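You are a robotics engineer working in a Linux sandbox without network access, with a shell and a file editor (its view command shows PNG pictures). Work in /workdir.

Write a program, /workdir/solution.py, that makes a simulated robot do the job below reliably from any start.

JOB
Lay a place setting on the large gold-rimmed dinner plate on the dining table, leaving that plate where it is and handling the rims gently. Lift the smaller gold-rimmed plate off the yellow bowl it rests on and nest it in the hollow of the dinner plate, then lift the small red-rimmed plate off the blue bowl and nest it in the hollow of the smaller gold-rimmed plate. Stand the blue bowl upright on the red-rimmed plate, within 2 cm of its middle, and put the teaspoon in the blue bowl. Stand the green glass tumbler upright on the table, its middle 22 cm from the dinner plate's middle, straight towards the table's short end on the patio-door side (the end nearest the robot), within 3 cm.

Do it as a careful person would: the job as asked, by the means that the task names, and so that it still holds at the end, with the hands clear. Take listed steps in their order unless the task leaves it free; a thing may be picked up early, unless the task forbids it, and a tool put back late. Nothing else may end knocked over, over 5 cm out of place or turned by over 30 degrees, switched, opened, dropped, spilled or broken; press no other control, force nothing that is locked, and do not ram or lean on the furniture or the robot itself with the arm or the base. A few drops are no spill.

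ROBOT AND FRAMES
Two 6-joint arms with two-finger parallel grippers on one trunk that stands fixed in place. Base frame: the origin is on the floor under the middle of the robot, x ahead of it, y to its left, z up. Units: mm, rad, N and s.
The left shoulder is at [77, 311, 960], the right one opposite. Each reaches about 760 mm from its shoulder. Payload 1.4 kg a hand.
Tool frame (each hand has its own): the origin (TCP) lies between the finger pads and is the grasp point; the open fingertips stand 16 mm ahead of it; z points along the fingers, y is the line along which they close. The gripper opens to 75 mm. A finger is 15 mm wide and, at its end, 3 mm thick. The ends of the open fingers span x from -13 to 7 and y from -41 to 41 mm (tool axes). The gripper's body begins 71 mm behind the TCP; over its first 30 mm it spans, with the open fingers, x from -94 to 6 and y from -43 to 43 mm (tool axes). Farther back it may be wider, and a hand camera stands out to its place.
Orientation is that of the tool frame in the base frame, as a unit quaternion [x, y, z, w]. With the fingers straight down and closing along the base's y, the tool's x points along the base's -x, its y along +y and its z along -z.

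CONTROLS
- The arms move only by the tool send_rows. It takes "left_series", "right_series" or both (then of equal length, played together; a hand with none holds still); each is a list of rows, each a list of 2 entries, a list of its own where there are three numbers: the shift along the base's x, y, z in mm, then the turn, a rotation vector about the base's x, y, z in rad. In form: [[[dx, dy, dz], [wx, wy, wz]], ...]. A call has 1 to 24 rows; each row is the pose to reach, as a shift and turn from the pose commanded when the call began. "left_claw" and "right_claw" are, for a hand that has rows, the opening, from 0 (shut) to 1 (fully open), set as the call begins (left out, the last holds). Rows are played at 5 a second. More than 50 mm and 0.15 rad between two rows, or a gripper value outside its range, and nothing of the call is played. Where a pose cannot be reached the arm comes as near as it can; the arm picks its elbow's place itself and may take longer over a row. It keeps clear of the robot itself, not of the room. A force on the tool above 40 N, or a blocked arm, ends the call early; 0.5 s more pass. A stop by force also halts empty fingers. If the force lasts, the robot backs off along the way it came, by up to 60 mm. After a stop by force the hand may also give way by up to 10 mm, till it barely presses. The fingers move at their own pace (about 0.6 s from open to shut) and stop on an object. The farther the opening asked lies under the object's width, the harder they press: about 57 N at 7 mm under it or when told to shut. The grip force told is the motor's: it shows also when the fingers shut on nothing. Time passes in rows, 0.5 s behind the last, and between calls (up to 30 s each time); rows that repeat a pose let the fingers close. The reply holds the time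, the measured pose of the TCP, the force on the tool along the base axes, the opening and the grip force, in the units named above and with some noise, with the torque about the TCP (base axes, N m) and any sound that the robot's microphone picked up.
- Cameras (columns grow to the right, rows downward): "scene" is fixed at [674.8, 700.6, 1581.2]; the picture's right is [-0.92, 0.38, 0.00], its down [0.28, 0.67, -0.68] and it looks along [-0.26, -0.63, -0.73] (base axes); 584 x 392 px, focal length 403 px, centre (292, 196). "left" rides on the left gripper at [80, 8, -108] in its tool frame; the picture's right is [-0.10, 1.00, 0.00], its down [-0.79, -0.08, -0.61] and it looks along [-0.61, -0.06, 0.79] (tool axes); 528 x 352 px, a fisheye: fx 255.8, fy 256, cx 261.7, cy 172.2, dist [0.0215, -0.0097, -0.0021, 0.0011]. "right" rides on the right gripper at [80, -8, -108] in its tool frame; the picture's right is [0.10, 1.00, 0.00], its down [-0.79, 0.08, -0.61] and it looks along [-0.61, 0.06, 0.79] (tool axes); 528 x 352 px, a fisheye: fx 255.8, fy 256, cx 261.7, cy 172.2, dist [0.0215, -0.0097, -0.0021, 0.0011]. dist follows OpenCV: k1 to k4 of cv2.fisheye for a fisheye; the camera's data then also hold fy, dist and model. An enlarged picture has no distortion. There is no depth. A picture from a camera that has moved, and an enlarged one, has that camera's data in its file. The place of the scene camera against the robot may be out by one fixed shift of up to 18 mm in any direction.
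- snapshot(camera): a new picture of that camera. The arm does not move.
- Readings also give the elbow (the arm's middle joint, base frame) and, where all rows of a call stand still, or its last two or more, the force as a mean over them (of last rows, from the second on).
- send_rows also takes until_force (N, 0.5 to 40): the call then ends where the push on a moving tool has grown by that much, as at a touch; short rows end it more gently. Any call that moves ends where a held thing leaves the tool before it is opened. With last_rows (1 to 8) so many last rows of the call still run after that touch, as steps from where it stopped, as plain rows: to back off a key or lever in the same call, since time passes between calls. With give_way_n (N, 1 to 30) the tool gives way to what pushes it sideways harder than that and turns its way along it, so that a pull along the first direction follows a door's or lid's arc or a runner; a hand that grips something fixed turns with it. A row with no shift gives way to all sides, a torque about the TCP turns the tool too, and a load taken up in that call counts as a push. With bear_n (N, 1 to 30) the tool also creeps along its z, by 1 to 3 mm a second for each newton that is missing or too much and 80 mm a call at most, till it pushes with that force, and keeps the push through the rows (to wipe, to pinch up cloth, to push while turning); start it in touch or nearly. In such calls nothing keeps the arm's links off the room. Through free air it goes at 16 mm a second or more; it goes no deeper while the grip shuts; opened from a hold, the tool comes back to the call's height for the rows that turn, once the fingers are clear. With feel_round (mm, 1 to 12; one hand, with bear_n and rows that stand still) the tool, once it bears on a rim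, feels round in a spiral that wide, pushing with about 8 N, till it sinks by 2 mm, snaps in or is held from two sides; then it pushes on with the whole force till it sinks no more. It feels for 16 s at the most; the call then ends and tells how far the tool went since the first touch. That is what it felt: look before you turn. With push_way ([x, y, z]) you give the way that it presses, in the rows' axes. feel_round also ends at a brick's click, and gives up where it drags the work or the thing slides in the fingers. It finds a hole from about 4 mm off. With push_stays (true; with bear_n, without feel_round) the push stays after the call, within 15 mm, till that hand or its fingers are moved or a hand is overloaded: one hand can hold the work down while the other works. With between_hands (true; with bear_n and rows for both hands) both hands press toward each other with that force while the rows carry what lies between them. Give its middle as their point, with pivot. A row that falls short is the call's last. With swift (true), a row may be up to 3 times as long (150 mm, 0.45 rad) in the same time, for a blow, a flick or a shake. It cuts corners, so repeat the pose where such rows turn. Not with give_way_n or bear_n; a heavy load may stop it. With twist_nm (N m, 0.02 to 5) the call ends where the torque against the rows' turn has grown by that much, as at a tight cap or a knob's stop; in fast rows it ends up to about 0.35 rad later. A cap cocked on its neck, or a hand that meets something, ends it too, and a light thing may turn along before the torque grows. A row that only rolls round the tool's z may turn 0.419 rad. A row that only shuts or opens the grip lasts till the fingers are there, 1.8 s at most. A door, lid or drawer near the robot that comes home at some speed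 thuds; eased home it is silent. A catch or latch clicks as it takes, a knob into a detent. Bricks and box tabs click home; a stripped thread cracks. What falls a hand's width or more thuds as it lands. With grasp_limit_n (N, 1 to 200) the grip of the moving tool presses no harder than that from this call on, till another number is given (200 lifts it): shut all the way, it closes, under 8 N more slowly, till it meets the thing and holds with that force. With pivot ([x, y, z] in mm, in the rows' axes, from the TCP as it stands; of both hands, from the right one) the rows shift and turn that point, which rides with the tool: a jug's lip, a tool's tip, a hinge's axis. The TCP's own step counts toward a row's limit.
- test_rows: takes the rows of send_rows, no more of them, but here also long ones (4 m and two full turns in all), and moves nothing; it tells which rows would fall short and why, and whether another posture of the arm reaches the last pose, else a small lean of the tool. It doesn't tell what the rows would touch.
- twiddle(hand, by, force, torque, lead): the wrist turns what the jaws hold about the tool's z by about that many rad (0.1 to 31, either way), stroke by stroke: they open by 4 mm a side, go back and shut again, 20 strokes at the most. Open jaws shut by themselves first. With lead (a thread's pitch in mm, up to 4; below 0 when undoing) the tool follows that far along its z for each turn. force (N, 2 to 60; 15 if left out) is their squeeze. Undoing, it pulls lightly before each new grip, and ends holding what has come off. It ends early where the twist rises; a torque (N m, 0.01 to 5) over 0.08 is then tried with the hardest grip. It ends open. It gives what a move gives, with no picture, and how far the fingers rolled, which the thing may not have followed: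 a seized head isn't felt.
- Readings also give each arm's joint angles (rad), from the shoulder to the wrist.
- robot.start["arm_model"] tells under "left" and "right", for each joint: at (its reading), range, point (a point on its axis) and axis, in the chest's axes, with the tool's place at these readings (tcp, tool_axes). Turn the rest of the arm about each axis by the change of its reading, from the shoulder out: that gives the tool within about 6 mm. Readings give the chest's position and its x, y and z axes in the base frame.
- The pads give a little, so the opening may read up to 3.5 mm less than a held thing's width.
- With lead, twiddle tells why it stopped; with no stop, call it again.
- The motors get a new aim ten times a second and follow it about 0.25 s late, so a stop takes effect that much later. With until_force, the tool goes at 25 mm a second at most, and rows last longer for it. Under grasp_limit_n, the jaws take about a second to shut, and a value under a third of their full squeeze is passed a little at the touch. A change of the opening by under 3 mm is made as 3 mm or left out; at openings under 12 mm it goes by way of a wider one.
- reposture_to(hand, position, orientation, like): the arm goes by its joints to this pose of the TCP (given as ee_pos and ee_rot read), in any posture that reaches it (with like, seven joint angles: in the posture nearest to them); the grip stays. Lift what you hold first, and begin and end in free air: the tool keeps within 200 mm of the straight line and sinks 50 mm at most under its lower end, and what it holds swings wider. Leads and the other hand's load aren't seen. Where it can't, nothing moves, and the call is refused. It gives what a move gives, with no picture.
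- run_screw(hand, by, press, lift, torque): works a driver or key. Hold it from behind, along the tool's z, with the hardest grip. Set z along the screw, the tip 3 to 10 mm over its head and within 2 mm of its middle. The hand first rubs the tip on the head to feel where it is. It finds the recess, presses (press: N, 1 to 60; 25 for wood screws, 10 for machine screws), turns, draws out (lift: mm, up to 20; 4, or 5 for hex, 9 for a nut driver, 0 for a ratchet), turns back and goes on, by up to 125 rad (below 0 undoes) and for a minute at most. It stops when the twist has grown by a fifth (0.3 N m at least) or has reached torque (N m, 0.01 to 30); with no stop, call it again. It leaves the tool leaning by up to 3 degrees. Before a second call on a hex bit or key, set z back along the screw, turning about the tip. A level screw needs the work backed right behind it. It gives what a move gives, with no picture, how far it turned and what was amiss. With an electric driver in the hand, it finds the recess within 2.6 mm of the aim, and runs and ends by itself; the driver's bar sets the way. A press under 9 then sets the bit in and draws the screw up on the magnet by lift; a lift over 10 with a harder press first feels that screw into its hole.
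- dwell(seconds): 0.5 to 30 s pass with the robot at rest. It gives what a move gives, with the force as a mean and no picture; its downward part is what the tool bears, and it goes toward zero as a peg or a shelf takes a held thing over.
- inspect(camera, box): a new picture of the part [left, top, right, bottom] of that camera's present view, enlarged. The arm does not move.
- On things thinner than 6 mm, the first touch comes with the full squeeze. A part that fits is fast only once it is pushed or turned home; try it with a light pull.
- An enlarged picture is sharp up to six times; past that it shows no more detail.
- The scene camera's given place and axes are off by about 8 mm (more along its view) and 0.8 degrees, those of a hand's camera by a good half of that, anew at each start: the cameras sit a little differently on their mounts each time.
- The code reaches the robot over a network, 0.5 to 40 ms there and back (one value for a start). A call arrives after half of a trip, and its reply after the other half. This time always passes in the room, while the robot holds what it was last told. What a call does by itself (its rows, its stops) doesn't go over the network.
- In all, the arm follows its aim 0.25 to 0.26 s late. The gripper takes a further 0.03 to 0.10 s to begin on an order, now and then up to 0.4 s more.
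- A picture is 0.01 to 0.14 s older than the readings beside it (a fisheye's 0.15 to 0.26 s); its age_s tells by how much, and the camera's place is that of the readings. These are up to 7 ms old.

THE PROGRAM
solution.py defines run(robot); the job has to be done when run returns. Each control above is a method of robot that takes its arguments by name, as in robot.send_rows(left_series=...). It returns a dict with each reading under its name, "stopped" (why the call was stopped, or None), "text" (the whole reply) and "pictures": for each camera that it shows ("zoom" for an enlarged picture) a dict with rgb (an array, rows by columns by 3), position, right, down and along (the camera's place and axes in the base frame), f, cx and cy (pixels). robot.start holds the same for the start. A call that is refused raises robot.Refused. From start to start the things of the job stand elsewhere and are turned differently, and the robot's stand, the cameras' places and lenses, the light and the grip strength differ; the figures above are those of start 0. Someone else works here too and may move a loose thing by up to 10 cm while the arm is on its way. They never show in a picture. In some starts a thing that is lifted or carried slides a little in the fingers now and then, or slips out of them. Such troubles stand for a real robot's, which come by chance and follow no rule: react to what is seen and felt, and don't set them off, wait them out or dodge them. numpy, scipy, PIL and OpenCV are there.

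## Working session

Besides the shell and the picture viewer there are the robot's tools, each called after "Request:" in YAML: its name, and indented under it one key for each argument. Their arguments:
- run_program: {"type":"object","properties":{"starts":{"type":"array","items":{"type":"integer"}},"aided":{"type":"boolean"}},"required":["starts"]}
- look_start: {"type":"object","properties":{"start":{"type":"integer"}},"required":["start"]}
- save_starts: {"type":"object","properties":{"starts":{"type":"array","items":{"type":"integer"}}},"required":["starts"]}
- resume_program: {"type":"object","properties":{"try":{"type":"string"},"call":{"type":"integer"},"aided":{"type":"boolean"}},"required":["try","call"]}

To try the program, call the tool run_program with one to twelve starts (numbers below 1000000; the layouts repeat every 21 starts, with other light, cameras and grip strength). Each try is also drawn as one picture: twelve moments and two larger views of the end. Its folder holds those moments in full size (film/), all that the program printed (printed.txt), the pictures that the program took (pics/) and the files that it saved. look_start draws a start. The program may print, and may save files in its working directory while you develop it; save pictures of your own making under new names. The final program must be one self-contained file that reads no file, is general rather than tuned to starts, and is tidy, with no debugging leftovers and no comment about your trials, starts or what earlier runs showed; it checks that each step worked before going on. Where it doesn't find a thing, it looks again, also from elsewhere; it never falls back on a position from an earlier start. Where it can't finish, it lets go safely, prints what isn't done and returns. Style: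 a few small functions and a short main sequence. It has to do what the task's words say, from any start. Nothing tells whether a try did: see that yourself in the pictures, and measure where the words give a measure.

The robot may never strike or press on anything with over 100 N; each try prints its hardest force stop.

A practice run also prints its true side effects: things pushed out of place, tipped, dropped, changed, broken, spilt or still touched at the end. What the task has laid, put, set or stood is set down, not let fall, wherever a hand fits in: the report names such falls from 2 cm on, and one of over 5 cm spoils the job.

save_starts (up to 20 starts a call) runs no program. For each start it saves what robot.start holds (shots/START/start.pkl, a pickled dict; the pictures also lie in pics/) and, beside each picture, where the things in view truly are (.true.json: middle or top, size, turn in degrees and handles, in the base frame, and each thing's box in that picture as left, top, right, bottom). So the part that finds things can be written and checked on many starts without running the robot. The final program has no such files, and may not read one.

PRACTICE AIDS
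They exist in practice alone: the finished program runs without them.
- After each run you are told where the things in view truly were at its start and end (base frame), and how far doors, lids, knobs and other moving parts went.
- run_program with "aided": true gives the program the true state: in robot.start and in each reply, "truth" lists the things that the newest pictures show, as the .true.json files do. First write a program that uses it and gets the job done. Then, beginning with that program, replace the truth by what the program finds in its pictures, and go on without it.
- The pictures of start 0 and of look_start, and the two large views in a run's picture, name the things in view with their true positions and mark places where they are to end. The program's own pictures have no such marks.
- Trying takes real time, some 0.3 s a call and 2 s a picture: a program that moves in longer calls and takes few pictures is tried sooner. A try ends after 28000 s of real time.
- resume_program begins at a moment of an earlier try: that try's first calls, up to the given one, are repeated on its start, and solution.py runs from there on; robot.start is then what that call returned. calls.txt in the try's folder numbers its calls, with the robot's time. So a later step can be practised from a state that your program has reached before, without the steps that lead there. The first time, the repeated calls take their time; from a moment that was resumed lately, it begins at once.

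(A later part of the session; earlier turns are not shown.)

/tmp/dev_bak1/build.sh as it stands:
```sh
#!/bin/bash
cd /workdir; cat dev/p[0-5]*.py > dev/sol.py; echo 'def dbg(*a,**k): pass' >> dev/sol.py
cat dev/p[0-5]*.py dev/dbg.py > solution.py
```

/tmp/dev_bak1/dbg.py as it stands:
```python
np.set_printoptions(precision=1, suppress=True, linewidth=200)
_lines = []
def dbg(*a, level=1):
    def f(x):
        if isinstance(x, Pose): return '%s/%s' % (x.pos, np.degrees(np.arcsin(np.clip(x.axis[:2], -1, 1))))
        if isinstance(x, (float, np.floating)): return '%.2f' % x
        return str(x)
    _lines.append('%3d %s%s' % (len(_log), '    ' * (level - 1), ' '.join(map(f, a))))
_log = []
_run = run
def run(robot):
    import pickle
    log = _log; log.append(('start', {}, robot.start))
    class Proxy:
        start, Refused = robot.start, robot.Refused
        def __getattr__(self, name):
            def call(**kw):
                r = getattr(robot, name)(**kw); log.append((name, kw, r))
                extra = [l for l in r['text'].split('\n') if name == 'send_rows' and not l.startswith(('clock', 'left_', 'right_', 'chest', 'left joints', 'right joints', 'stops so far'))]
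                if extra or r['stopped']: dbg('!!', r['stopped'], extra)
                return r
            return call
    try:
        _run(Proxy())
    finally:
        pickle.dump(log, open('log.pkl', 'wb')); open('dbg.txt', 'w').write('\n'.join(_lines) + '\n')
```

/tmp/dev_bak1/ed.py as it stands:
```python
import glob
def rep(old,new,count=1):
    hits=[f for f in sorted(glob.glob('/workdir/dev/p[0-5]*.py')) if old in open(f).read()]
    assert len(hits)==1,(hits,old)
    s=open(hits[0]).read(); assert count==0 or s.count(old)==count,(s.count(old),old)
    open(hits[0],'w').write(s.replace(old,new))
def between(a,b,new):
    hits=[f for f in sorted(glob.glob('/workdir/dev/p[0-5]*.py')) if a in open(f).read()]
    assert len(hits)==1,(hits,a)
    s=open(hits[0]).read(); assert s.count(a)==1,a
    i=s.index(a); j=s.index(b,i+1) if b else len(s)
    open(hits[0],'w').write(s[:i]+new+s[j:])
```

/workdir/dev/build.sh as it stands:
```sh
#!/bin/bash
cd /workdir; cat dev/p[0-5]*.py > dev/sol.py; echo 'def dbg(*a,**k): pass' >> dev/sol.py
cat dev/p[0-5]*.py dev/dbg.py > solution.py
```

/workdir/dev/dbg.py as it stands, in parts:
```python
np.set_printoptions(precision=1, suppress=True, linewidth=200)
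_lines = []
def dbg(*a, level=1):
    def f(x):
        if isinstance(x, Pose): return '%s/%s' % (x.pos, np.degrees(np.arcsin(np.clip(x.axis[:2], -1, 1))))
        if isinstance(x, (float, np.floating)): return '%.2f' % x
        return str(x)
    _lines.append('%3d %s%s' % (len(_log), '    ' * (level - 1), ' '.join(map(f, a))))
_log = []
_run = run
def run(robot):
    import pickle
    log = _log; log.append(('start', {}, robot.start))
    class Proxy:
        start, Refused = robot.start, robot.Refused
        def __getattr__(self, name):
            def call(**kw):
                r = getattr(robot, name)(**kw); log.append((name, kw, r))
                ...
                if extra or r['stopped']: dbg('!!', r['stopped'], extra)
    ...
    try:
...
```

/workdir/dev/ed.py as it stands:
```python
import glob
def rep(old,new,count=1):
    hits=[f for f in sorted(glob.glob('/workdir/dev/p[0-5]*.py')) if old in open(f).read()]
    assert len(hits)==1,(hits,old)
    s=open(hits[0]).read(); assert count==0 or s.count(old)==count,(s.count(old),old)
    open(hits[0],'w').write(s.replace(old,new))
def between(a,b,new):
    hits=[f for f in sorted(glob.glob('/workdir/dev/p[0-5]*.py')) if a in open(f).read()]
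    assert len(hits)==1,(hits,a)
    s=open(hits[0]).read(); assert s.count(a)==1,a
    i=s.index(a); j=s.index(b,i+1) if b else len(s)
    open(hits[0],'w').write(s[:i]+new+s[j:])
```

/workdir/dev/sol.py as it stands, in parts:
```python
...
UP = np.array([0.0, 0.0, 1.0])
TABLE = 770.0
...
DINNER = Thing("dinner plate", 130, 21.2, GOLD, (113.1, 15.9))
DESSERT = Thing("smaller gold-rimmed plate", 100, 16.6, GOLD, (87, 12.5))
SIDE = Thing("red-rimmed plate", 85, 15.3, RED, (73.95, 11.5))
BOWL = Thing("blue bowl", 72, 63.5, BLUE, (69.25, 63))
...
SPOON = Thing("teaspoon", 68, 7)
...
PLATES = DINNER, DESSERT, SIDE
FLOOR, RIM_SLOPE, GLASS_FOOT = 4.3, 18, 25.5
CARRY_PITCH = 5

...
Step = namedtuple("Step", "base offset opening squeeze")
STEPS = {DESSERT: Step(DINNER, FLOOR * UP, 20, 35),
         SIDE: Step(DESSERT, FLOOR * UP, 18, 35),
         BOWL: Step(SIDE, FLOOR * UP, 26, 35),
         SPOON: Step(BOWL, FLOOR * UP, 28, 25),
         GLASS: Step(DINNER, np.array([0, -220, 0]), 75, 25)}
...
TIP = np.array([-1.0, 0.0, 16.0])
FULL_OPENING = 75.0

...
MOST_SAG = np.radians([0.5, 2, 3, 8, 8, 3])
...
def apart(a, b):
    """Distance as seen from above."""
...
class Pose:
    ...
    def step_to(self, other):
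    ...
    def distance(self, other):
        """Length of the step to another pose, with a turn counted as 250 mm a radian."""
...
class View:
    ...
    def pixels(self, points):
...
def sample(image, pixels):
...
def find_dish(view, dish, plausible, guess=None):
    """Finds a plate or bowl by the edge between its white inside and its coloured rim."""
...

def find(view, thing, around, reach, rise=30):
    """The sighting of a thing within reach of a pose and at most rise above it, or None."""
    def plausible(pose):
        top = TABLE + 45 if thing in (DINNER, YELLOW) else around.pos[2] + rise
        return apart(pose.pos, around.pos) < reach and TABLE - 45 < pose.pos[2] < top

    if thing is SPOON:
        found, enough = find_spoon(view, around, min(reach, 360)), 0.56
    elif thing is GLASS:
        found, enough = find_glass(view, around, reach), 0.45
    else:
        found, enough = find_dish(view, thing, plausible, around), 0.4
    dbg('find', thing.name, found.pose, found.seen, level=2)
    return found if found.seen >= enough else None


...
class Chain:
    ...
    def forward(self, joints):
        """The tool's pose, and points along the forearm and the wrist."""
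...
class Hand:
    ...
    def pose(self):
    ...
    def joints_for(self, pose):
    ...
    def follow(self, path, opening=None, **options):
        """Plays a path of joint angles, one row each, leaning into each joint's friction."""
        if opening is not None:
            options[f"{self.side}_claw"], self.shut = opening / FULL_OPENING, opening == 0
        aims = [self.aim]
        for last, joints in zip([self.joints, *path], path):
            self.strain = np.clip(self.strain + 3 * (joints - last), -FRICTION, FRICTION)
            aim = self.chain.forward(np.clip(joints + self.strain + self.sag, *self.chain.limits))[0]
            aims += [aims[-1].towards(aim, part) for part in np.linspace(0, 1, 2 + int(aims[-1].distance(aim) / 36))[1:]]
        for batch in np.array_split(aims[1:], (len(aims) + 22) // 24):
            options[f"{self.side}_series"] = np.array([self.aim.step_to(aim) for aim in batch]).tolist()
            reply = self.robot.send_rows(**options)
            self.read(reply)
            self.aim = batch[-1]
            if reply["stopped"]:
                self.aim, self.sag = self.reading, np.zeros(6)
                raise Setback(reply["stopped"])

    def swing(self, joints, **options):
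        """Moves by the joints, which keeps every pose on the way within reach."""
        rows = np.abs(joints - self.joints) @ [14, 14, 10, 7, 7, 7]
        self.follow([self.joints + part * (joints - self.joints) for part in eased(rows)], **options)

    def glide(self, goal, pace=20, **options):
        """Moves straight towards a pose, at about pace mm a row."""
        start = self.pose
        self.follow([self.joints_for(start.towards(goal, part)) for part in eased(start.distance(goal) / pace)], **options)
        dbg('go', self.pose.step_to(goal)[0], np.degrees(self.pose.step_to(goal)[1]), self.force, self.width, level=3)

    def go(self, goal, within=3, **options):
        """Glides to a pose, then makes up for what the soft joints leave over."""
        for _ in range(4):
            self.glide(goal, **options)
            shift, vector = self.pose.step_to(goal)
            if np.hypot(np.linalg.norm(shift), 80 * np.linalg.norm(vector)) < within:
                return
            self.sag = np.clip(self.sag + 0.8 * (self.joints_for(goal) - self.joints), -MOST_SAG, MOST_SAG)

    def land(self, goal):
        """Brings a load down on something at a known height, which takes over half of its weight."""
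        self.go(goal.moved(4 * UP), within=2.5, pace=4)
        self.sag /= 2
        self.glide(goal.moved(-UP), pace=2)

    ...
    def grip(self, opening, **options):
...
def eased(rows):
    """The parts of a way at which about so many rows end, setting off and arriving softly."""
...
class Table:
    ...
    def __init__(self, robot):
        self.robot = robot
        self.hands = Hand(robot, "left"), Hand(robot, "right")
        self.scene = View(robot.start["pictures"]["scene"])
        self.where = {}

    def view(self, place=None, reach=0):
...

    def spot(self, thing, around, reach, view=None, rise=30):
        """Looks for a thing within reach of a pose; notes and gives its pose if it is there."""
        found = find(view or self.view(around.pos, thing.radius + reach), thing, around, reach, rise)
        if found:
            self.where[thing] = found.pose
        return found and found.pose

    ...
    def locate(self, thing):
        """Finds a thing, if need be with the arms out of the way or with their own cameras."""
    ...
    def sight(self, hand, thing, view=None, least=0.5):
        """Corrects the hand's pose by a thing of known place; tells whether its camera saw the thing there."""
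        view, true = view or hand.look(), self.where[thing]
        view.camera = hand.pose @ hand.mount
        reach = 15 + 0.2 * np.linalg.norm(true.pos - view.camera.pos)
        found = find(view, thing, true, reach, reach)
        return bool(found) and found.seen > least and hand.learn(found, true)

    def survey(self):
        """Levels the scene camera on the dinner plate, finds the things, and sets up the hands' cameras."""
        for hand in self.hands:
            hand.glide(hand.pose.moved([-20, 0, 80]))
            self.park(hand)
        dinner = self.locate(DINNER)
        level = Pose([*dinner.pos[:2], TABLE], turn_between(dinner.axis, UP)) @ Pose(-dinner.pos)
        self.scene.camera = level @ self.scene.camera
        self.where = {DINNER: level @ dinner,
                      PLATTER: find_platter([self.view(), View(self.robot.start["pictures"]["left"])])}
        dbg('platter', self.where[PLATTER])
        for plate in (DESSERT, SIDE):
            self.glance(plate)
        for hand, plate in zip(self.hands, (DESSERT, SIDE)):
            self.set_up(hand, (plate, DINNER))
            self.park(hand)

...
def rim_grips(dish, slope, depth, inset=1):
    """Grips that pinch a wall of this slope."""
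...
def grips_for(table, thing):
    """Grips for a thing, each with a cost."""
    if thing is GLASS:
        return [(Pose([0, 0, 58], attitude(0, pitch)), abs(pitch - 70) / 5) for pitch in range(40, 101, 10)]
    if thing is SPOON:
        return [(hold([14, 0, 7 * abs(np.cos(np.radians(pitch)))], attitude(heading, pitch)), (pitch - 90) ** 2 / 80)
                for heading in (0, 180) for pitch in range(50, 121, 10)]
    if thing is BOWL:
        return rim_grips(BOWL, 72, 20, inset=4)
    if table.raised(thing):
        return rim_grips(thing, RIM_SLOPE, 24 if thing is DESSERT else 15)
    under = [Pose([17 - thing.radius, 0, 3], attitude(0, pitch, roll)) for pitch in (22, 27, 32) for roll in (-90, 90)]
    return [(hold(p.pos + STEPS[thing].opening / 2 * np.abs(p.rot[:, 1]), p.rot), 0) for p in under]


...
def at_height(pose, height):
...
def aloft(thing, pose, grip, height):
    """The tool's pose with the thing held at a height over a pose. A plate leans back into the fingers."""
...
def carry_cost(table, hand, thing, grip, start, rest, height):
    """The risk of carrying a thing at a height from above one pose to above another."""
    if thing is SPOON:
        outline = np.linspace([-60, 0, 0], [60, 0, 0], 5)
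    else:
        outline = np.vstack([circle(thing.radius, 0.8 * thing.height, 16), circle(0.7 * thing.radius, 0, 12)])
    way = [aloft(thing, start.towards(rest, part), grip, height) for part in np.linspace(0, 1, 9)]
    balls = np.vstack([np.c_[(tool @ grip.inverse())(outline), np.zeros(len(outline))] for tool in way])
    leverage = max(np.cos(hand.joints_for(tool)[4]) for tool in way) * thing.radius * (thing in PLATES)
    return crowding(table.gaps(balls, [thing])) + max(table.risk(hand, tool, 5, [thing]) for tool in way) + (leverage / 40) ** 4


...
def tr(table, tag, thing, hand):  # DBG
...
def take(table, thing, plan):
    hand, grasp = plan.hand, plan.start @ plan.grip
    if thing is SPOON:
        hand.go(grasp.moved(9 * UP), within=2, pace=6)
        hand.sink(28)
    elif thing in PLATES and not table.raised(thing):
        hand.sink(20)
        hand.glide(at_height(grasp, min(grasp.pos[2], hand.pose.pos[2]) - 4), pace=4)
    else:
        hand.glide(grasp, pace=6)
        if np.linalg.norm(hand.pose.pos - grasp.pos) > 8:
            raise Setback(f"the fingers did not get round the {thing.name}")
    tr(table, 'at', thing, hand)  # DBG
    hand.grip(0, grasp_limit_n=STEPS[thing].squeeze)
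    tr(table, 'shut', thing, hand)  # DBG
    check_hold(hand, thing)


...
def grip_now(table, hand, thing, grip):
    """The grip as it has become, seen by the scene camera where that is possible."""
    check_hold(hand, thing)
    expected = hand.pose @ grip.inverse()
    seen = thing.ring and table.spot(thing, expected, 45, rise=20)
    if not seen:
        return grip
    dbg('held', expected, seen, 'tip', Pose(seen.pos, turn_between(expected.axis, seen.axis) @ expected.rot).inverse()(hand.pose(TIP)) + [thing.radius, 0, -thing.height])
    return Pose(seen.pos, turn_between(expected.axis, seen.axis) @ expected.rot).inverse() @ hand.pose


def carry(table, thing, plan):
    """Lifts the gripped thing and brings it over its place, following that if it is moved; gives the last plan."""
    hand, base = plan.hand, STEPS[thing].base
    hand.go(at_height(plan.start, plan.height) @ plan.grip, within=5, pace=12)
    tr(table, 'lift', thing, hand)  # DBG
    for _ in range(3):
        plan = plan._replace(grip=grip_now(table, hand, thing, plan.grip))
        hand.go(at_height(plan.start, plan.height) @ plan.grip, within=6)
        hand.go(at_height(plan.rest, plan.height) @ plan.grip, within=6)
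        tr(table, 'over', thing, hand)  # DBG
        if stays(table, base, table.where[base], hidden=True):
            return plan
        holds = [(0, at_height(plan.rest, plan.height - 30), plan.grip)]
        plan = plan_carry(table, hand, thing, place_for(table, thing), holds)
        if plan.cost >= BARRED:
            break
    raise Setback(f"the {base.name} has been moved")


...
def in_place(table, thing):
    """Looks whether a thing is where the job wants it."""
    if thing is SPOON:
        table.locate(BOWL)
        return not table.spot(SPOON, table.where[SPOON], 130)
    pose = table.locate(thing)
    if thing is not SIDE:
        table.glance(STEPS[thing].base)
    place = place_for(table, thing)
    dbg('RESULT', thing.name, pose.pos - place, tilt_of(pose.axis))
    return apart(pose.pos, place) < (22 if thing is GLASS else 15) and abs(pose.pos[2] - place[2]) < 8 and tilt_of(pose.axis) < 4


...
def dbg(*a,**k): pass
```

View /workdir/dev/a.png

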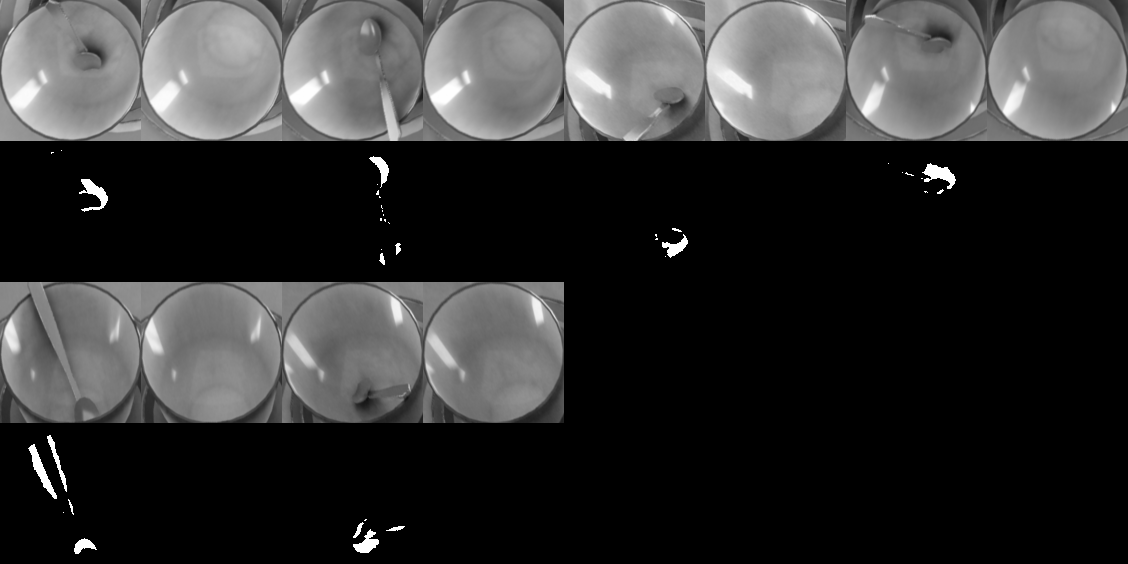

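```bash
cd /workdir/dev && python3 - <<'E'
from ed import *
rep("CARRY_PITCH = 5","CARRY_PITCH = 10")
rep('''STEPS = {DESSERT: Step(DINNER, FLOOR * UP, 20, 35),
         SIDE: Step(DESSERT, FLOOR * UP, 18, 35),
         BOWL: Step(SIDE, FLOOR * UP, 26, 35),''','''STEPS = {DESSERT: Step(DINNER, FLOOR * UP, 20, 55),
         SIDE: Step(DESSERT, FLOOR * UP, 18, 55),
         BOWL: Step(SIDE, FLOOR * UP, 26, 50),''')
between('def find(view, thing','    if thing is SPOON:\n        found','''def bowl_holds_something(view, bowl):
    """Whether dark patches break the even white inside the bowl."""
    mouth = np.mgrid[-70:71, -70:71, BOWL.height:BOWL.height + 1].T[0]
    grey = np.uint8(np.nan_to_num(sample(cv2.GaussianBlur(view.rgb.mean(2), (0, 0), 1), view.pixels(bowl(mouth)))))
    return np.sum((grey < 0.88 * cv2.medianBlur(grey, 31)) & (np.hypot(mouth[..., 0], mouth[..., 1]) < 62)) > 50


def find(view, thing, around, reach, heights):
    """The sighting of a thing within reach of a pose and between two heights, or None."""
    def plausible(pose):
        return apart(pose.pos, around.pos) < reach and heights[0] < pose.pos[2] < heights[1]

''')
rep("find_dish(view, thing, plausible, around), 0.4","find_dish(view, thing, plausible, around), 0.53")
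rep('''        self.where = {}
''','''        self.where, self.height_doubt = {}, 45
''')
between('    def spot(self','        if found:','''    def spot(self, thing, around, reach, view=None, rise=0):
        """Looks for a thing within reach of a pose and rise of its height; notes and gives its pose if it is there."""
        low, high = max(around.pos[2] - rise, TABLE), around.pos[2] + rise * (thing in STEPS)
        view = view or self.view(around.pos, thing.radius + reach)
        found = find(view, thing, around, reach, (low - self.height_doubt, high + self.height_doubt))
''')
rep("found = find(view, thing, true, reach, reach)","found = find(view, thing, true, reach, (true.pos[2] - reach, true.pos[2] + reach))")
rep("        self.scene.camera = level @ self.scene.camera\n","        self.scene.camera, self.height_doubt = level @ self.scene.camera, 15\n")
rep("table.spot(thing, expected, 45, rise=20)","table.spot(thing, expected, 45, rise=30)")
rep('''                self.aim, self.sag = self.reading, np.zeros(6)
''','''                self.sag *= self.holding
                self.aim = self.chain.forward(self.joints + self.sag)[0]
''')
rep('''        """Moves by the joints, which keeps every pose on the way within reach."""''','''        """Moves the empty hand by its joints, which keeps every pose on the way within reach."""''')
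rep('''for part in eased(rows)], **options)

''','''for part in eased(rows)], **options)
        settled = self.chain.forward(self.joints + self.strain)[0]
        if self.aim.distance(settled) > 10:
            dbg('ANCHOR', self.aim.step_to(settled))
            self.aim = settled

''')
between('''            shift, vector = self.pose.step_to(goal)
            if np.hypot''','    def land','''            shift, vector = self.pose.step_to(goal)
            miss = np.hypot(np.linalg.norm(shift), 80 * np.linalg.norm(vector))
            if miss > min(within, 3):
                self.sag = np.clip(self.sag + 0.8 * (self.joints_for(goal) - self.joints), -MOST_SAG, MOST_SAG)
            if miss < within:
                return

''')
rep("return rim_grips(BOWL, 72, 20, inset=4)","return rim_grips(BOWL, 69, 28, inset=4)")
rep("24 if thing is DESSERT else 15","26 if thing is DESSERT else 15")
rep("hand.grip(0, grasp_limit_n=STEPS[thing].squeeze)","hand.grip(0, grasp_limit_n=GENTLE)")
rep("FULL_OPENING = 75.0","FULL_OPENING, GENTLE = 75.0, 20")
between("    hand.go(at_height(plan.start, plan.height) @ plan.grip, within=5","        tr(table, 'over'",'''    hand.go(aloft(thing, plan.start, plan.grip, plan.height), within=8, pace=12, opening=0, grasp_limit_n=STEPS[thing].squeeze)
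    tr(table, 'lift', thing, hand)  # DBG
    for _ in range(3):
        plan = plan._replace(grip=grip_now(table, hand, thing, plan.grip))
        if aloft(thing, plan.start, plan.grip, plan.height).pos[2] > hand.pose.pos[2] + 12:
            hand.go(aloft(thing, plan.start, plan.grip, plan.height), within=8, pace=12)
        hand.go(aloft(thing, plan.rest, plan.grip, plan.height), within=35 if thing in PLATES else 6)
''')
rep('''        table.locate(BOWL)
        return not table.spot(SPOON, table.where[SPOON], 130)
''','''        bowl = table.locate(BOWL)
        return bowl_holds_something(table.view(bowl.pos, 100), bowl)
''')
E
cd ..; dev/build.sh; python3 dev/t12.py | cut -c1-2,15-200
```

```text
 0 | 10 l  40/18  10/18 131 -68 -58 | 28 l -70/18 -40/18 106  38  26 |  5 r  20/69  20/69  63 | 57 l -21/70 -57/51 128 |  5 r  34/60  30/60  30 5s
 1 | 14 l  30/18   0/18 131 -56 -49 | 14 r -40/18 -10/18 106  78  66 |  5 r  20/69  20/69  63 | 35 l  51/70 -72/64 127 |  3 r  47/70  50/70  30 4s
 2 |  7 l  30/18  10/18 131 -69 -66 |  7 r -40/18 -20/18 106  69  68 |  5 r   0/69   0/69  63 | 26 l -80/80 -60/41 145 |  3 r  45/70  40/70  30 5s
 3 |  9 l  30/18  10/18 131 -69 -76 | 27 l -80/18 -50/18 106  43  33 |  5 r -10/69 -10/69  63 | 20 l -78/90-100/51 125 |  3 r  67/70  70/70  30 5s
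 4 | 36 l  10/18 -30/18 131 -45 -22 | 23 r -50/18 -30/18 106  77  79 |  5 r -20/69 -20/69  63 | 38 r 112/80  70/41 125 |  4 r  73/70  70/70  30 4s
 5 | 21 l -30/18 -40/18 131  62  37 | 13 r  50/18  70/18 126 -68 -48 |  5 r  20/69  20/69  63 | 15 l -81/90  40/51 125 |  7 r  29/70  30/70  50 4s
 6 | 10 l  20/18   0/18 131 -64 -70 | 10 r -40/18 -10/18 106  73  71 |  5 r  30/69  30/69  63 | 14 l  66/90  -0/51 125 |  3 r  16/70  20/70  30 4s
 7 |  9 l  30/18  10/18 131 -59 -61 | 16 r -50/18 -20/18 106  78  69 |  5 r  20/69  20/69  63 | 27 l  25/80 -10/41 145 |  5 r -40/60 -40/60  30 5s
 8 | 11 l  30/18   0/18 131 -64 -56 | 30 l -80/18 -50/18 106  46  34 |  5 r  20/69  20/69  63 | 32 l  57/80  -0/41 125 |  3 r  38/70  40/70  30 4s
 9 |  7 l  40/18  20/18 131 -68 -67 | 28 r  40/18  30/18 126 -57   1 |  5 r  20/69  20/69  63 | 18 l -60/90 -50/51 145 |  5 r  48/60  50/60  30 5s
10 |  7 l  30/18  10/18 131 -69 -69 | 28 r  40/18  70/18 146 -71 -62 |  5 r  20/69  20/69  63 | 20 r 119/80  60/61 125 |  3 r  19/70  20/70  30 6s
11 | 15 l  30/18   0/18 131 -69 -66 | 24 l -90/18 -60/18 106  55  44 |  5 r -10/69 -10/69  63 | 14 l  83/90  10/51 125 |  3 r  54/70  50/70  30 4s
12 |  8 l  30/18  10/18 131 -69 -75 | 13 r -50/18 -10/18 106  77  74 |  5 r  30/69  30/69  63 | 12 l  -6/90  10/51 125 |  3 r -49/70 -50/70  30 4s
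13 | 21 l  20/18 -10/18 131 -42 -38 | 24 r -40/18 -10/18 106  78  70 |  5 r  10/69  10/69  63 | 38 l -72/60   3/71 127 |  3 r  34/70  30/70  30 4s
14 |  6 l  30/18  20/18 131 -69 -73 | 11 r -20/18 -10/18 126  58  66 |  5 r  10/69  10/69  63 | 26 l   3/90  20/51 125 |  4 r  74/70  60/70  30 5s
15 |  8 l  40/18  10/18 131 -72 -71 | 19 r  50/18 100/18 126 -71 -77 |  5 r  40/69  40/69  63 | 38 l  34/70  40/71 125 |  3 r  69/70  70/70  30 4s
16] | 18 l  20/18 -10/18 131 -57 -43 | 18 r -40/18 -10/18 106  78  69 |  5 r   0/69   0/69  63 | 16 l -85/80  -0/61 145 |  3 r  60/70  60/70  30 5s
17 |  8 l  30/18  10/18 131 -64 -66 | 30 r  30/18  20/18 146 -52  18 |  5 r   0/69   0/69  63 | 56 l  -1/70 -57/51 128 |  3 r -50/70 -50/70  30 5s
18 |  7 l  40/18  10/18 131 -73 -67 |  9 r -40/18 -10/18 106  74  68 |  5 r   0/69   0/69  63 | 15 l 102/90  20/51 125 |  3 r  63/70  60/70  30 5s
19 |  8 l  40/18  10/18 131 -68 -63 | 27 l -70/18 -40/18 106  38  30 |  5 r  30/69  30/69  63 | 11 l  29/90  30/51 125 |  3 r  74/70  70/70  30 4s
20] | 11 l  20/18   0/18 131 -54 -54 |  9 r -50/18 -30/18 106  75  74 |  5 r   0/69   0/69  63 | 68 l  64/70 -57/51 128 |  3 r  -4/70   0/70  30 5s
```

```bash
cd /workdir/dev && python3 - <<'E'
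from ed import *
rep('''    leverage = max(np.cos(hand.joints_for(tool)[4]) for tool in way) * thing.radius * (thing in PLATES)
''','''    leverage = max(np.cos(hand.joints_for(tool)[4]) for tool in way) * (thing is DESSERT)
''')
rep("+ (leverage / 40) ** 4","+ 40 * leverage ** 4")
E
cd ..; dev/build.sh
```

```text
(no output)
```

Request:
run_program:
  starts: [0,4,20,43,45,48,49,51,52,54]
  aided: true

```text
start 0: the program ran to its end; ended at 936 s after 658 calls; force stops 0; side effects: none; picture: runs/013_start0/film.png
truly, at the start (base frame, mm): gold rimmed dessert plate middle [530.0, 320.0, 859.0], turned -180.0 degrees; gold rimmed dinner plate middle [614.0, 19.0, 781.0], turned 180.0 degrees; holiday side plate middle [530.0, -209.0, 834.0], turned -180.0 degrees; blue cereal bowl middle [530.0, -210.0, 802.0], turned -180.0 degrees; green juice tumbler middle [311.0, -146.0, 813.0], turned 94.0 degrees; teaspoon middle [357.0, 115.0, 773.0], turned -21.0 degrees; yellow latte bowl middle [530.0, 320.0, 810.0], turned -180.0 degrees; pewter centerpiece dish middle [520.0, 750.0, 810.0], turned -180.0 degrees
truly, at the end (base frame, mm): gold rimmed dessert plate middle [609.0, 20.0, 782.0], turned 146.0 degrees; gold rimmed dinner plate middle [611.0, 18.0, 781.0], turned 179.0 degrees; holiday side plate middle [611.0, 20.0, 785.0], turned -151.0 degrees; blue cereal bowl middle [610.0, 21.0, 813.0], turned -173.0 degrees; green juice tumbler middle [311.0, -146.0, 813.0], turned 94.0 degrees; teaspoon middle [357.0, 115.0, 773.0], turned -21.0 degrees; yellow latte bowl middle [530.0, 320.0, 810.0], turned -180.0 degrees
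Setback with the blue bowl: the blue bowl is not where it was seen
Setback with the blue bowl: the blue bowl is not where it was seen
Setback with the blue bowl: the blue bowl is not where it was seen
Giving up, as the blue bowl would not go to its place. Not in place: blue bowl, teaspoon, green tumbler.

start 4: the program ran to its end; ended at 462 s after 375 calls; force stops 0; side effects: latte bowl was pushed out of place; picture: runs/013_start4/film.png
truly, at the start (base frame, mm): gold rimmed dessert plate middle [530.0, 220.0, 859.0], turned -180.0 degrees; gold rimmed dinner plate middle [523.0, -80.0, 781.0], turned 180.0 degrees; holiday side plate middle [530.0, -309.0, 834.0], turned -180.0 degrees; blue cereal bowl middle [530.0, -310.0, 802.0], turned -180.0 degrees; green juice tumbler middle [306.0, -137.0, 813.0], turned -107.0 degrees; teaspoon middle [303.0, 49.0, 773.0], turned -68.0 degrees; yellow latte bowl middle [530.0, 220.0, 810.0], turned -180.0 degrees; pewter centerpiece dish middle [520.0, 650.0, 810.0], turned -180.0 degrees; red ceramic tree middle [830.0, 250.0, 880.0], turned -180.0 degrees
truly, at the end (base frame, mm): gold rimmed dessert plate middle [520.0, -82.0, 782.0], turned 142.0 degrees; gold rimmed dinner plate middle [523.0, -80.0, 781.0], turned 180.0 degrees; holiday side plate middle [523.0, -84.0, 785.0], turned -162.0 degrees; blue cereal bowl middle [539.0, -88.0, 813.0], turned -175.0 degrees; green juice tumbler middle [306.0, -137.0, 813.0], turned -107.0 degrees; dining table top [790.0, 725.0, 770.0], turned -180.0 degrees; teaspoon middle [303.0, 49.0, 773.0], turned -68.0 degrees; yellow latte bowl middle [538.0, -87.0, 827.0], turned 137.0 degrees; pewter centerpiece dish middle [520.0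, 650.0, 810.0], turned -180.0 degrees
Setback with the blue bowl: the blue bowl is not in the fingers
Setback with the blue bowl: the blue bowl is not where it was seen
Giving up, as the blue bowl would not go to its place. Not in place: blue bowl, teaspoon, green tumbler.

start 20: the program ran to its end; ended at 738 s after 523 calls; force stops 0; side effects: none; picture: runs/013_start20/film.png
truly, at the start (base frame, mm): gold rimmed dessert plate middle [580.0, 220.0, 859.0], turned -180.0 degrees; gold rimmed dinner plate middle [604.0, -78.0, 781.0], turned 180.0 degrees; holiday side plate middle [580.0, -309.0, 834.0], turned -180.0 degrees; blue cereal bowl middle [580.0, -310.0, 802.0], turned -180.0 degrees; green juice tumbler middle [331.0, -292.0, 813.0], turned 136.0 degrees; teaspoon middle [425.0, 205.0, 773.0], turned 64.0 degrees; yellow latte bowl middle [580.0, 220.0, 810.0], turned -180.0 degrees; pewter centerpiece dish middle [570.0, 650.0, 810.0], turned -180.0 degrees
truly, at the end (base frame, mm): gold rimmed dessert plate middle [600.0, -77.0, 782.0], turned 155.0 degrees; gold rimmed dinner plate middle [599.0, -80.0, 781.0], turned 174.0 degrees; holiday side plate middle [602.0, -77.0, 785.0], turned 161.0 degrees; blue cereal bowl middle [601.0, -77.0, 813.0], turned -170.0 degrees; green juice tumbler middle [331.0, -292.0, 813.0], turned 136.0 degrees; dining table top [840.0, 725.0, 770.0], turned -180.0 degrees; teaspoon middle [425.0, 205.0, 773.0], turned 64.0 degrees; yellow latte bowl middle [580.0, 220.0, 810.0], turned 180.0 degrees
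Setback with the blue bowl: the blue bowl is not where it was seen
Setback with the blue bowl: the blue bowl is not where it was seen
Setback with the blue bowl: the blue bowl is not where it was seen
Giving up, as the blue bowl would not go to its place. Not in place: blue bowl, teaspoon, green tumbler.

start 43: the program ran to its end; ended at 341 s after 283 calls; force stops 0; side effects: none; picture: runs/013_start43/film.png
truly, at the start (base frame, mm): gold rimmed dessert plate middle [530.0, 320.0, 859.0], turned -180.0 degrees; gold rimmed dinner plate middle [562.0, 48.0, 781.0], turned 180.0 degrees; holiday side plate middle [530.0, -209.0, 834.0], turned -180.0 degrees; blue cereal bowl middle [530.0, -210.0, 802.0], turned -180.0 degrees; green juice tumbler middle [285.0, -74.0, 813.0], turned 137.0 degrees; teaspoon middle [372.0, 268.0, 773.0], turned 51.0 degrees; pewter centerpiece dish middle [520.0, 750.0, 810.0], turned -180.0 degrees; yellow latte bowl middle [530.0, 320.0, 810.0], turned -180.0 degrees
truly, at the end (base frame, mm): gold rimmed dessert plate middle [559.0, 47.0, 782.0], turned 169.0 degrees; gold rimmed dinner plate middle [561.0, 48.0, 781.0], turned 180.0 degrees; holiday side plate middle [562.0, 46.0, 785.0], turned -180.0 degrees; blue cereal bowl middle [562.0, 46.0, 813.0], turned 167.0 degrees; green juice tumbler middle [285.0, -74.0, 813.0], turned 137.0 degrees; teaspoon middle [372.0, 268.0, 773.0], turned 51.0 degrees; yellow latte bowl middle [530.0, 320.0, 810.0], turned 180.0 degrees
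Setback with the blue bowl: the blue bowl is not in the fingers
Setback with the blue bowl: the blue bowl is not in the fingers
Setback with the blue bowl: the blue bowl is not in the fingers
Giving up, as the blue bowl would not go to its place. Not in place: blue bowl, teaspoon, green tumbler.

start 45: the program ran to its end; ended at 377 s after 315 calls; force stops 0; side effects: none; picture: runs/013_start45/film.png
truly, at the start (base frame, mm): gold rimmed dessert plate middle [480.0, 270.0, 859.0], turned -180.0 degrees; gold rimmed dinner plate middle [443.0, 7.0, 781.0], turned 180.0 degrees; holiday side plate middle [480.0, -259.0, 834.0], turned -180.0 degrees; blue cereal bowl middle [480.0, -260.0, 802.0], turned -180.0 degrees; green juice tumbler middle [239.0, -246.0, 813.0], turned -1.0 degrees; teaspoon middle [265.0, 261.0, 773.0], turned 102.0 degrees; yellow latte bowl middle [480.0, 270.0, 810.0], turned -180.0 degrees; red ceramic tree middle [780.0, 300.0, 880.0], turned -180.0 degrees; pewter centerpiece dish middle [470.0, 700.0, 810.0], turned -180.0 degrees
truly, at the end (base frame, mm): gold rimmed dessert plate middle [449.0, -6.0, 782.0], turned 155.0 degrees; gold rimmed dinner plate middle [448.0, -5.0, 781.0], turned 178.0 degrees; holiday side plate middle [448.0, -8.0, 785.0], turned -176.0 degrees; blue cereal bowl middle [447.0, -5.0, 813.0], turned 172.0 degrees; green juice tumbler middle [239.0, -246.0, 813.0], turned -1.0 degrees; teaspoon middle [265.0, 261.0, 773.0], turned 102.0 degrees; yellow latte bowl middle [480.0, 270.0, 810.0], turned 180.0 degrees
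Setback with the smaller gold-rimmed plate: the smaller gold-rimmed plate is not in the fingers
Setback with the blue bowl: the blue bowl is not in the fingers
Setback with the blue bowl: the blue bowl is not in the fingers
Setback with the blue bowl: the blue bowl is not in the fingers
Giving up, as the blue bowl would not go to its place. Not in place: blue bowl, teaspoon, green tumbler.

start 48: the program ran to its end; ended at 260 s after 228 calls; force stops 0; side effects: none; picture: runs/013_start48/film.png
truly, at the start (base frame, mm): gold rimmed dessert plate middle [480.0, 220.0, 859.0], turned -180.0 degrees; gold rimmed dinner plate middle [449.0, -75.0, 781.0], turned 180.0 degrees; holiday side plate middle [480.0, -309.0, 834.0], turned -180.0 degrees; blue cereal bowl middle [480.0, -310.0, 802.0], turned -180.0 degrees; green juice tumbler middle [341.0, -295.0, 813.0], turned 16.0 degrees; teaspoon middle [282.0, 172.0, 773.0], turned -114.0 degrees; yellow latte bowl middle [480.0, 220.0, 810.0], turned -180.0 degrees; pewter centerpiece dish middle [470.0, 650.0, 810.0], turned -180.0 degrees
truly, at the end (base frame, mm): gold rimmed dessert plate middle [437.0, -73.0, 783.0], turned 152.0 degrees; gold rimmed dinner plate middle [449.0, -75.0, 781.0], turned -180.0 degrees; holiday side plate middle [437.0, -71.0, 785.0], turned -150.0 degrees; blue cereal bowl middle [439.0, -71.0, 814.0], turned 178.0 degrees; green juice tumbler middle [341.0, -295.0, 813.0], turned 16.0 degrees; teaspoon middle [282.0, 172.0, 773.0], turned -114.0 degrees; yellow latte bowl middle [480.0, 220.0, 810.0], turned 180.0 degrees; pewter centerpiece dish middle [470.0, 650.0, 810.0], turned -180.0 degrees
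Setback with the blue bowl: there is no room to move the blue bowl
Setback with the blue bowl: there is no room to move the blue bowl
Setback with the blue bowl: there is no room to move the blue bowl
Giving up, as the blue bowl would not go to its place. Not in place: blue bowl, teaspoon, green tumbler.

start 49: the program ran to its end; ended at 764 s after 533 calls; force stops 0; side effects: none; picture: runs/013_start49/film.png
truly, at the start (base frame, mm): gold rimmed dessert plate middle [580.0, 270.0, 859.0], turned -180.0 degrees; gold rimmed dinner plate middle [613.0, -15.0, 781.0], turned 180.0 degrees; holiday side plate middle [580.0, -259.0, 834.0], turned -180.0 degrees; blue cereal bowl middle [580.0, -260.0, 802.0], turned -180.0 degrees; green juice tumbler middle [435.0, -218.0, 813.0], turned -80.0 degrees; teaspoon middle [390.0, 257.0, 773.0], turned -155.0 degrees; yellow latte bowl middle [580.0, 270.0, 810.0], turned -180.0 degrees; pewter centerpiece dish middle [570.0, 700.0, 810.0], turned -180.0 degrees
truly, at the end (base frame, mm): gold rimmed dessert plate middle [624.0, -18.0, 782.0], turned 157.0 degrees; gold rimmed dinner plate middle [613.0, -15.0, 781.0], turned 180.0 degrees; holiday side plate middle [627.0, -19.0, 785.0], turned 170.0 degrees; blue cereal bowl middle [627.0, -19.0, 813.0], turned 178.0 degrees; green juice tumbler middle [435.0, -218.0, 813.0], turned -80.0 degrees; teaspoon middle [390.0, 257.0, 773.0], turned -155.0 degrees; yellow latte bowl middle [580.0, 270.0, 810.0], turned 180.0 degrees
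Setback with the smaller gold-rimmed plate: the smaller gold-rimmed plate is not in the fingers
Setback with the blue bowl: the blue bowl is not where it was seen
Setback with the blue bowl: the blue bowl is not where it was seen
Setback with the blue bowl: the blue bowl is not where it was seen
Giving up, as the blue bowl would not go to its place. Not in place: blue bowl, teaspoon, green tumbler.

start 51: the program ran to its end; ended at 222 s after 188 calls; force stops 0; side effects: none; picture: runs/013_start51/film.png
truly, at the start (base frame, mm): gold rimmed dessert plate middle [530.0, 320.0, 859.0], turned -180.0 degrees; gold rimmed dinner plate middle [602.0, 65.0, 781.0], turned 180.0 degrees; holiday side plate middle [530.0, -209.0, 834.0], turned -180.0 degrees; blue cereal bowl middle [530.0, -210.0, 802.0], turned -180.0 degrees; green juice tumbler middle [291.0, -156.0, 813.0], turned 178.0 degrees; teaspoon middle [301.0, 320.0, 773.0], turned 120.0 degrees; pewter centerpiece dish middle [520.0, 750.0, 810.0], turned -180.0 degrees; yellow latte bowl middle [530.0, 320.0, 810.0], turned -180.0 degrees
truly, at the end (base frame, mm): gold rimmed dessert plate middle [599.0, 66.0, 782.0], turned 159.0 degrees; gold rimmed dinner plate middle [600.0, 64.0, 781.0], turned 180.0 degrees; holiday side plate middle [530.0, -209.0, 834.0], turned -180.0 degrees; blue cereal bowl middle [530.0, -210.0, 802.0], turned -180.0 degrees; green juice tumbler middle [291.0, -156.0, 813.0], turned 178.0 degrees; teaspoon middle [301.0, 320.0, 773.0], turned 120.0 degrees; yellow latte bowl middle [530.0, 320.0, 810.0], turned 180.0 degrees
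Setback with the smaller gold-rimmed plate: the smaller gold-rimmed plate is not in the fingers
Setback with the smaller gold-rimmed plate: the smaller gold-rimmed plate is not in the fingers
Setback with the smaller gold-rimmed plate: the smaller gold-rimmed plate is not in the fingers
Giving up, as the smaller gold-rimmed plate would not go to its place. Not in place: smaller gold-rimmed plate, red-rimmed plate, blue bowl, teaspoon, green tumbler.

start 52: the program ran to its end; ended at 448 s after 351 calls; force stops 0; side effects: blue cereal bowl was let fall 4 cm into its place; picture: runs/013_start52/film.png
truly, at the start (base frame, mm): gold rimmed dessert plate middle [530.0, 220.0, 859.0], turned -180.0 degrees; gold rimmed dinner plate middle [520.0, -9.0, 781.0], turned 180.0 degrees; holiday side plate middle [530.0, -309.0, 834.0], turned -180.0 degrees; blue cereal bowl middle [530.0, -310.0, 802.0], turned -180.0 degrees; green juice tumbler middle [393.0, -239.0, 813.0], turned -11.0 degrees; teaspoon middle [322.0, 2.0, 773.0], turned 119.0 degrees; yellow latte bowl middle [530.0, 220.0, 810.0], turned -180.0 degrees; pewter centerpiece dish middle [520.0, 650.0, 810.0], turned -180.0 degrees; red ceramic tree middle [830.0, 250.0, 880.0], turned -180.0 degrees
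truly, at the end (base frame, mm): gold rimmed dessert plate middle [518.0, -10.0, 782.0], turned 159.0 degrees; gold rimmed dinner plate middle [519.0, -9.0, 781.0], turned 180.0 degrees; holiday side plate middle [518.0, -10.0, 785.0], turned -178.0 degrees; blue cereal bowl middle [532.0, -162.0, 813.0], turned 178.0 degrees; green juice tumbler middle [393.0, -239.0, 813.0], turned -11.0 degrees; teaspoon middle [322.0, 2.0, 773.0], turned 119.0 degrees; yellow latte bowl middle [530.0, 220.0, 810.0], turned 180.0 degrees
Setback with the smaller gold-rimmed plate: the smaller gold-rimmed plate is not in the fingers
Setback with the blue bowl: stopped in row 11 (right hand): the held thing left the tool; the commanded pose is now the measured one
Setback with the blue bowl: the blue bowl is not in the fingers
Setback with the blue bowl: the blue bowl is not in the fingers
Setback with the blue bowl: the blue bowl is not in the fingers
Giving up, as the blue bowl would not go to its place. Not in place: blue bowl, teaspoon, green tumbler.

start 54: the program ran to its end; ended at 378 s after 318 calls; force stops 0; side effects: none; picture: runs/013_start54/film.png
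truly, at the start (base frame, mm): gold rimmed dessert plate middle [530.0, 220.0, 859.0], turned -180.0 degrees; gold rimmed dinner plate middle [457.0, -8.0, 781.0], turned 180.0 degrees; holiday side plate middle [530.0, -309.0, 834.0], turned -180.0 degrees; blue cereal bowl middle [530.0, -310.0, 802.0], turned -180.0 degrees; green juice tumbler middle [391.0, -269.0, 813.0], turned -59.0 degrees; dining table top [790.0, 725.0, 770.0], turned -180.0 degrees; teaspoon middle [335.0, 237.0, 773.0], turned 174.0 degrees; yellow latte bowl middle [530.0, 220.0, 810.0], turned -180.0 degrees; pewter centerpiece dish middle [520.0, 650.0, 810.0], turned -180.0 degrees; red ceramic tree middle [830.0, 250.0, 880.0], turned -180.0 degrees
truly, at the end (base frame, mm): gold rimmed dessert plate middle [456.0, -9.0, 782.0], turned 160.0 degrees; gold rimmed dinner plate middle [457.0, -8.0, 781.0], turned 180.0 degrees; holiday side plate middle [456.0, -9.0, 785.0], turned -179.0 degrees; blue cereal bowl middle [456.0, -7.0, 813.0], turned 176.0 degrees; green juice tumbler middle [391.0, -269.0, 813.0], turned -59.0 degrees; dining table top [790.0, 725.0, 770.0], turned -180.0 degrees; teaspoon middle [335.0, 237.0, 773.0], turned 174.0 degrees; yellow latte bowl middle [530.0, 220.0, 810.0], turned 180.0 degrees
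Setback with the blue bowl: the blue bowl is not in the fingers
Setback with the blue bowl: the blue bowl is not in the fingers
Setback with the blue bowl: the blue bowl is not in the fingers
Giving up, as the blue bowl would not go to its place. Not in place: blue bowl, teaspoon, green tumbler.
```

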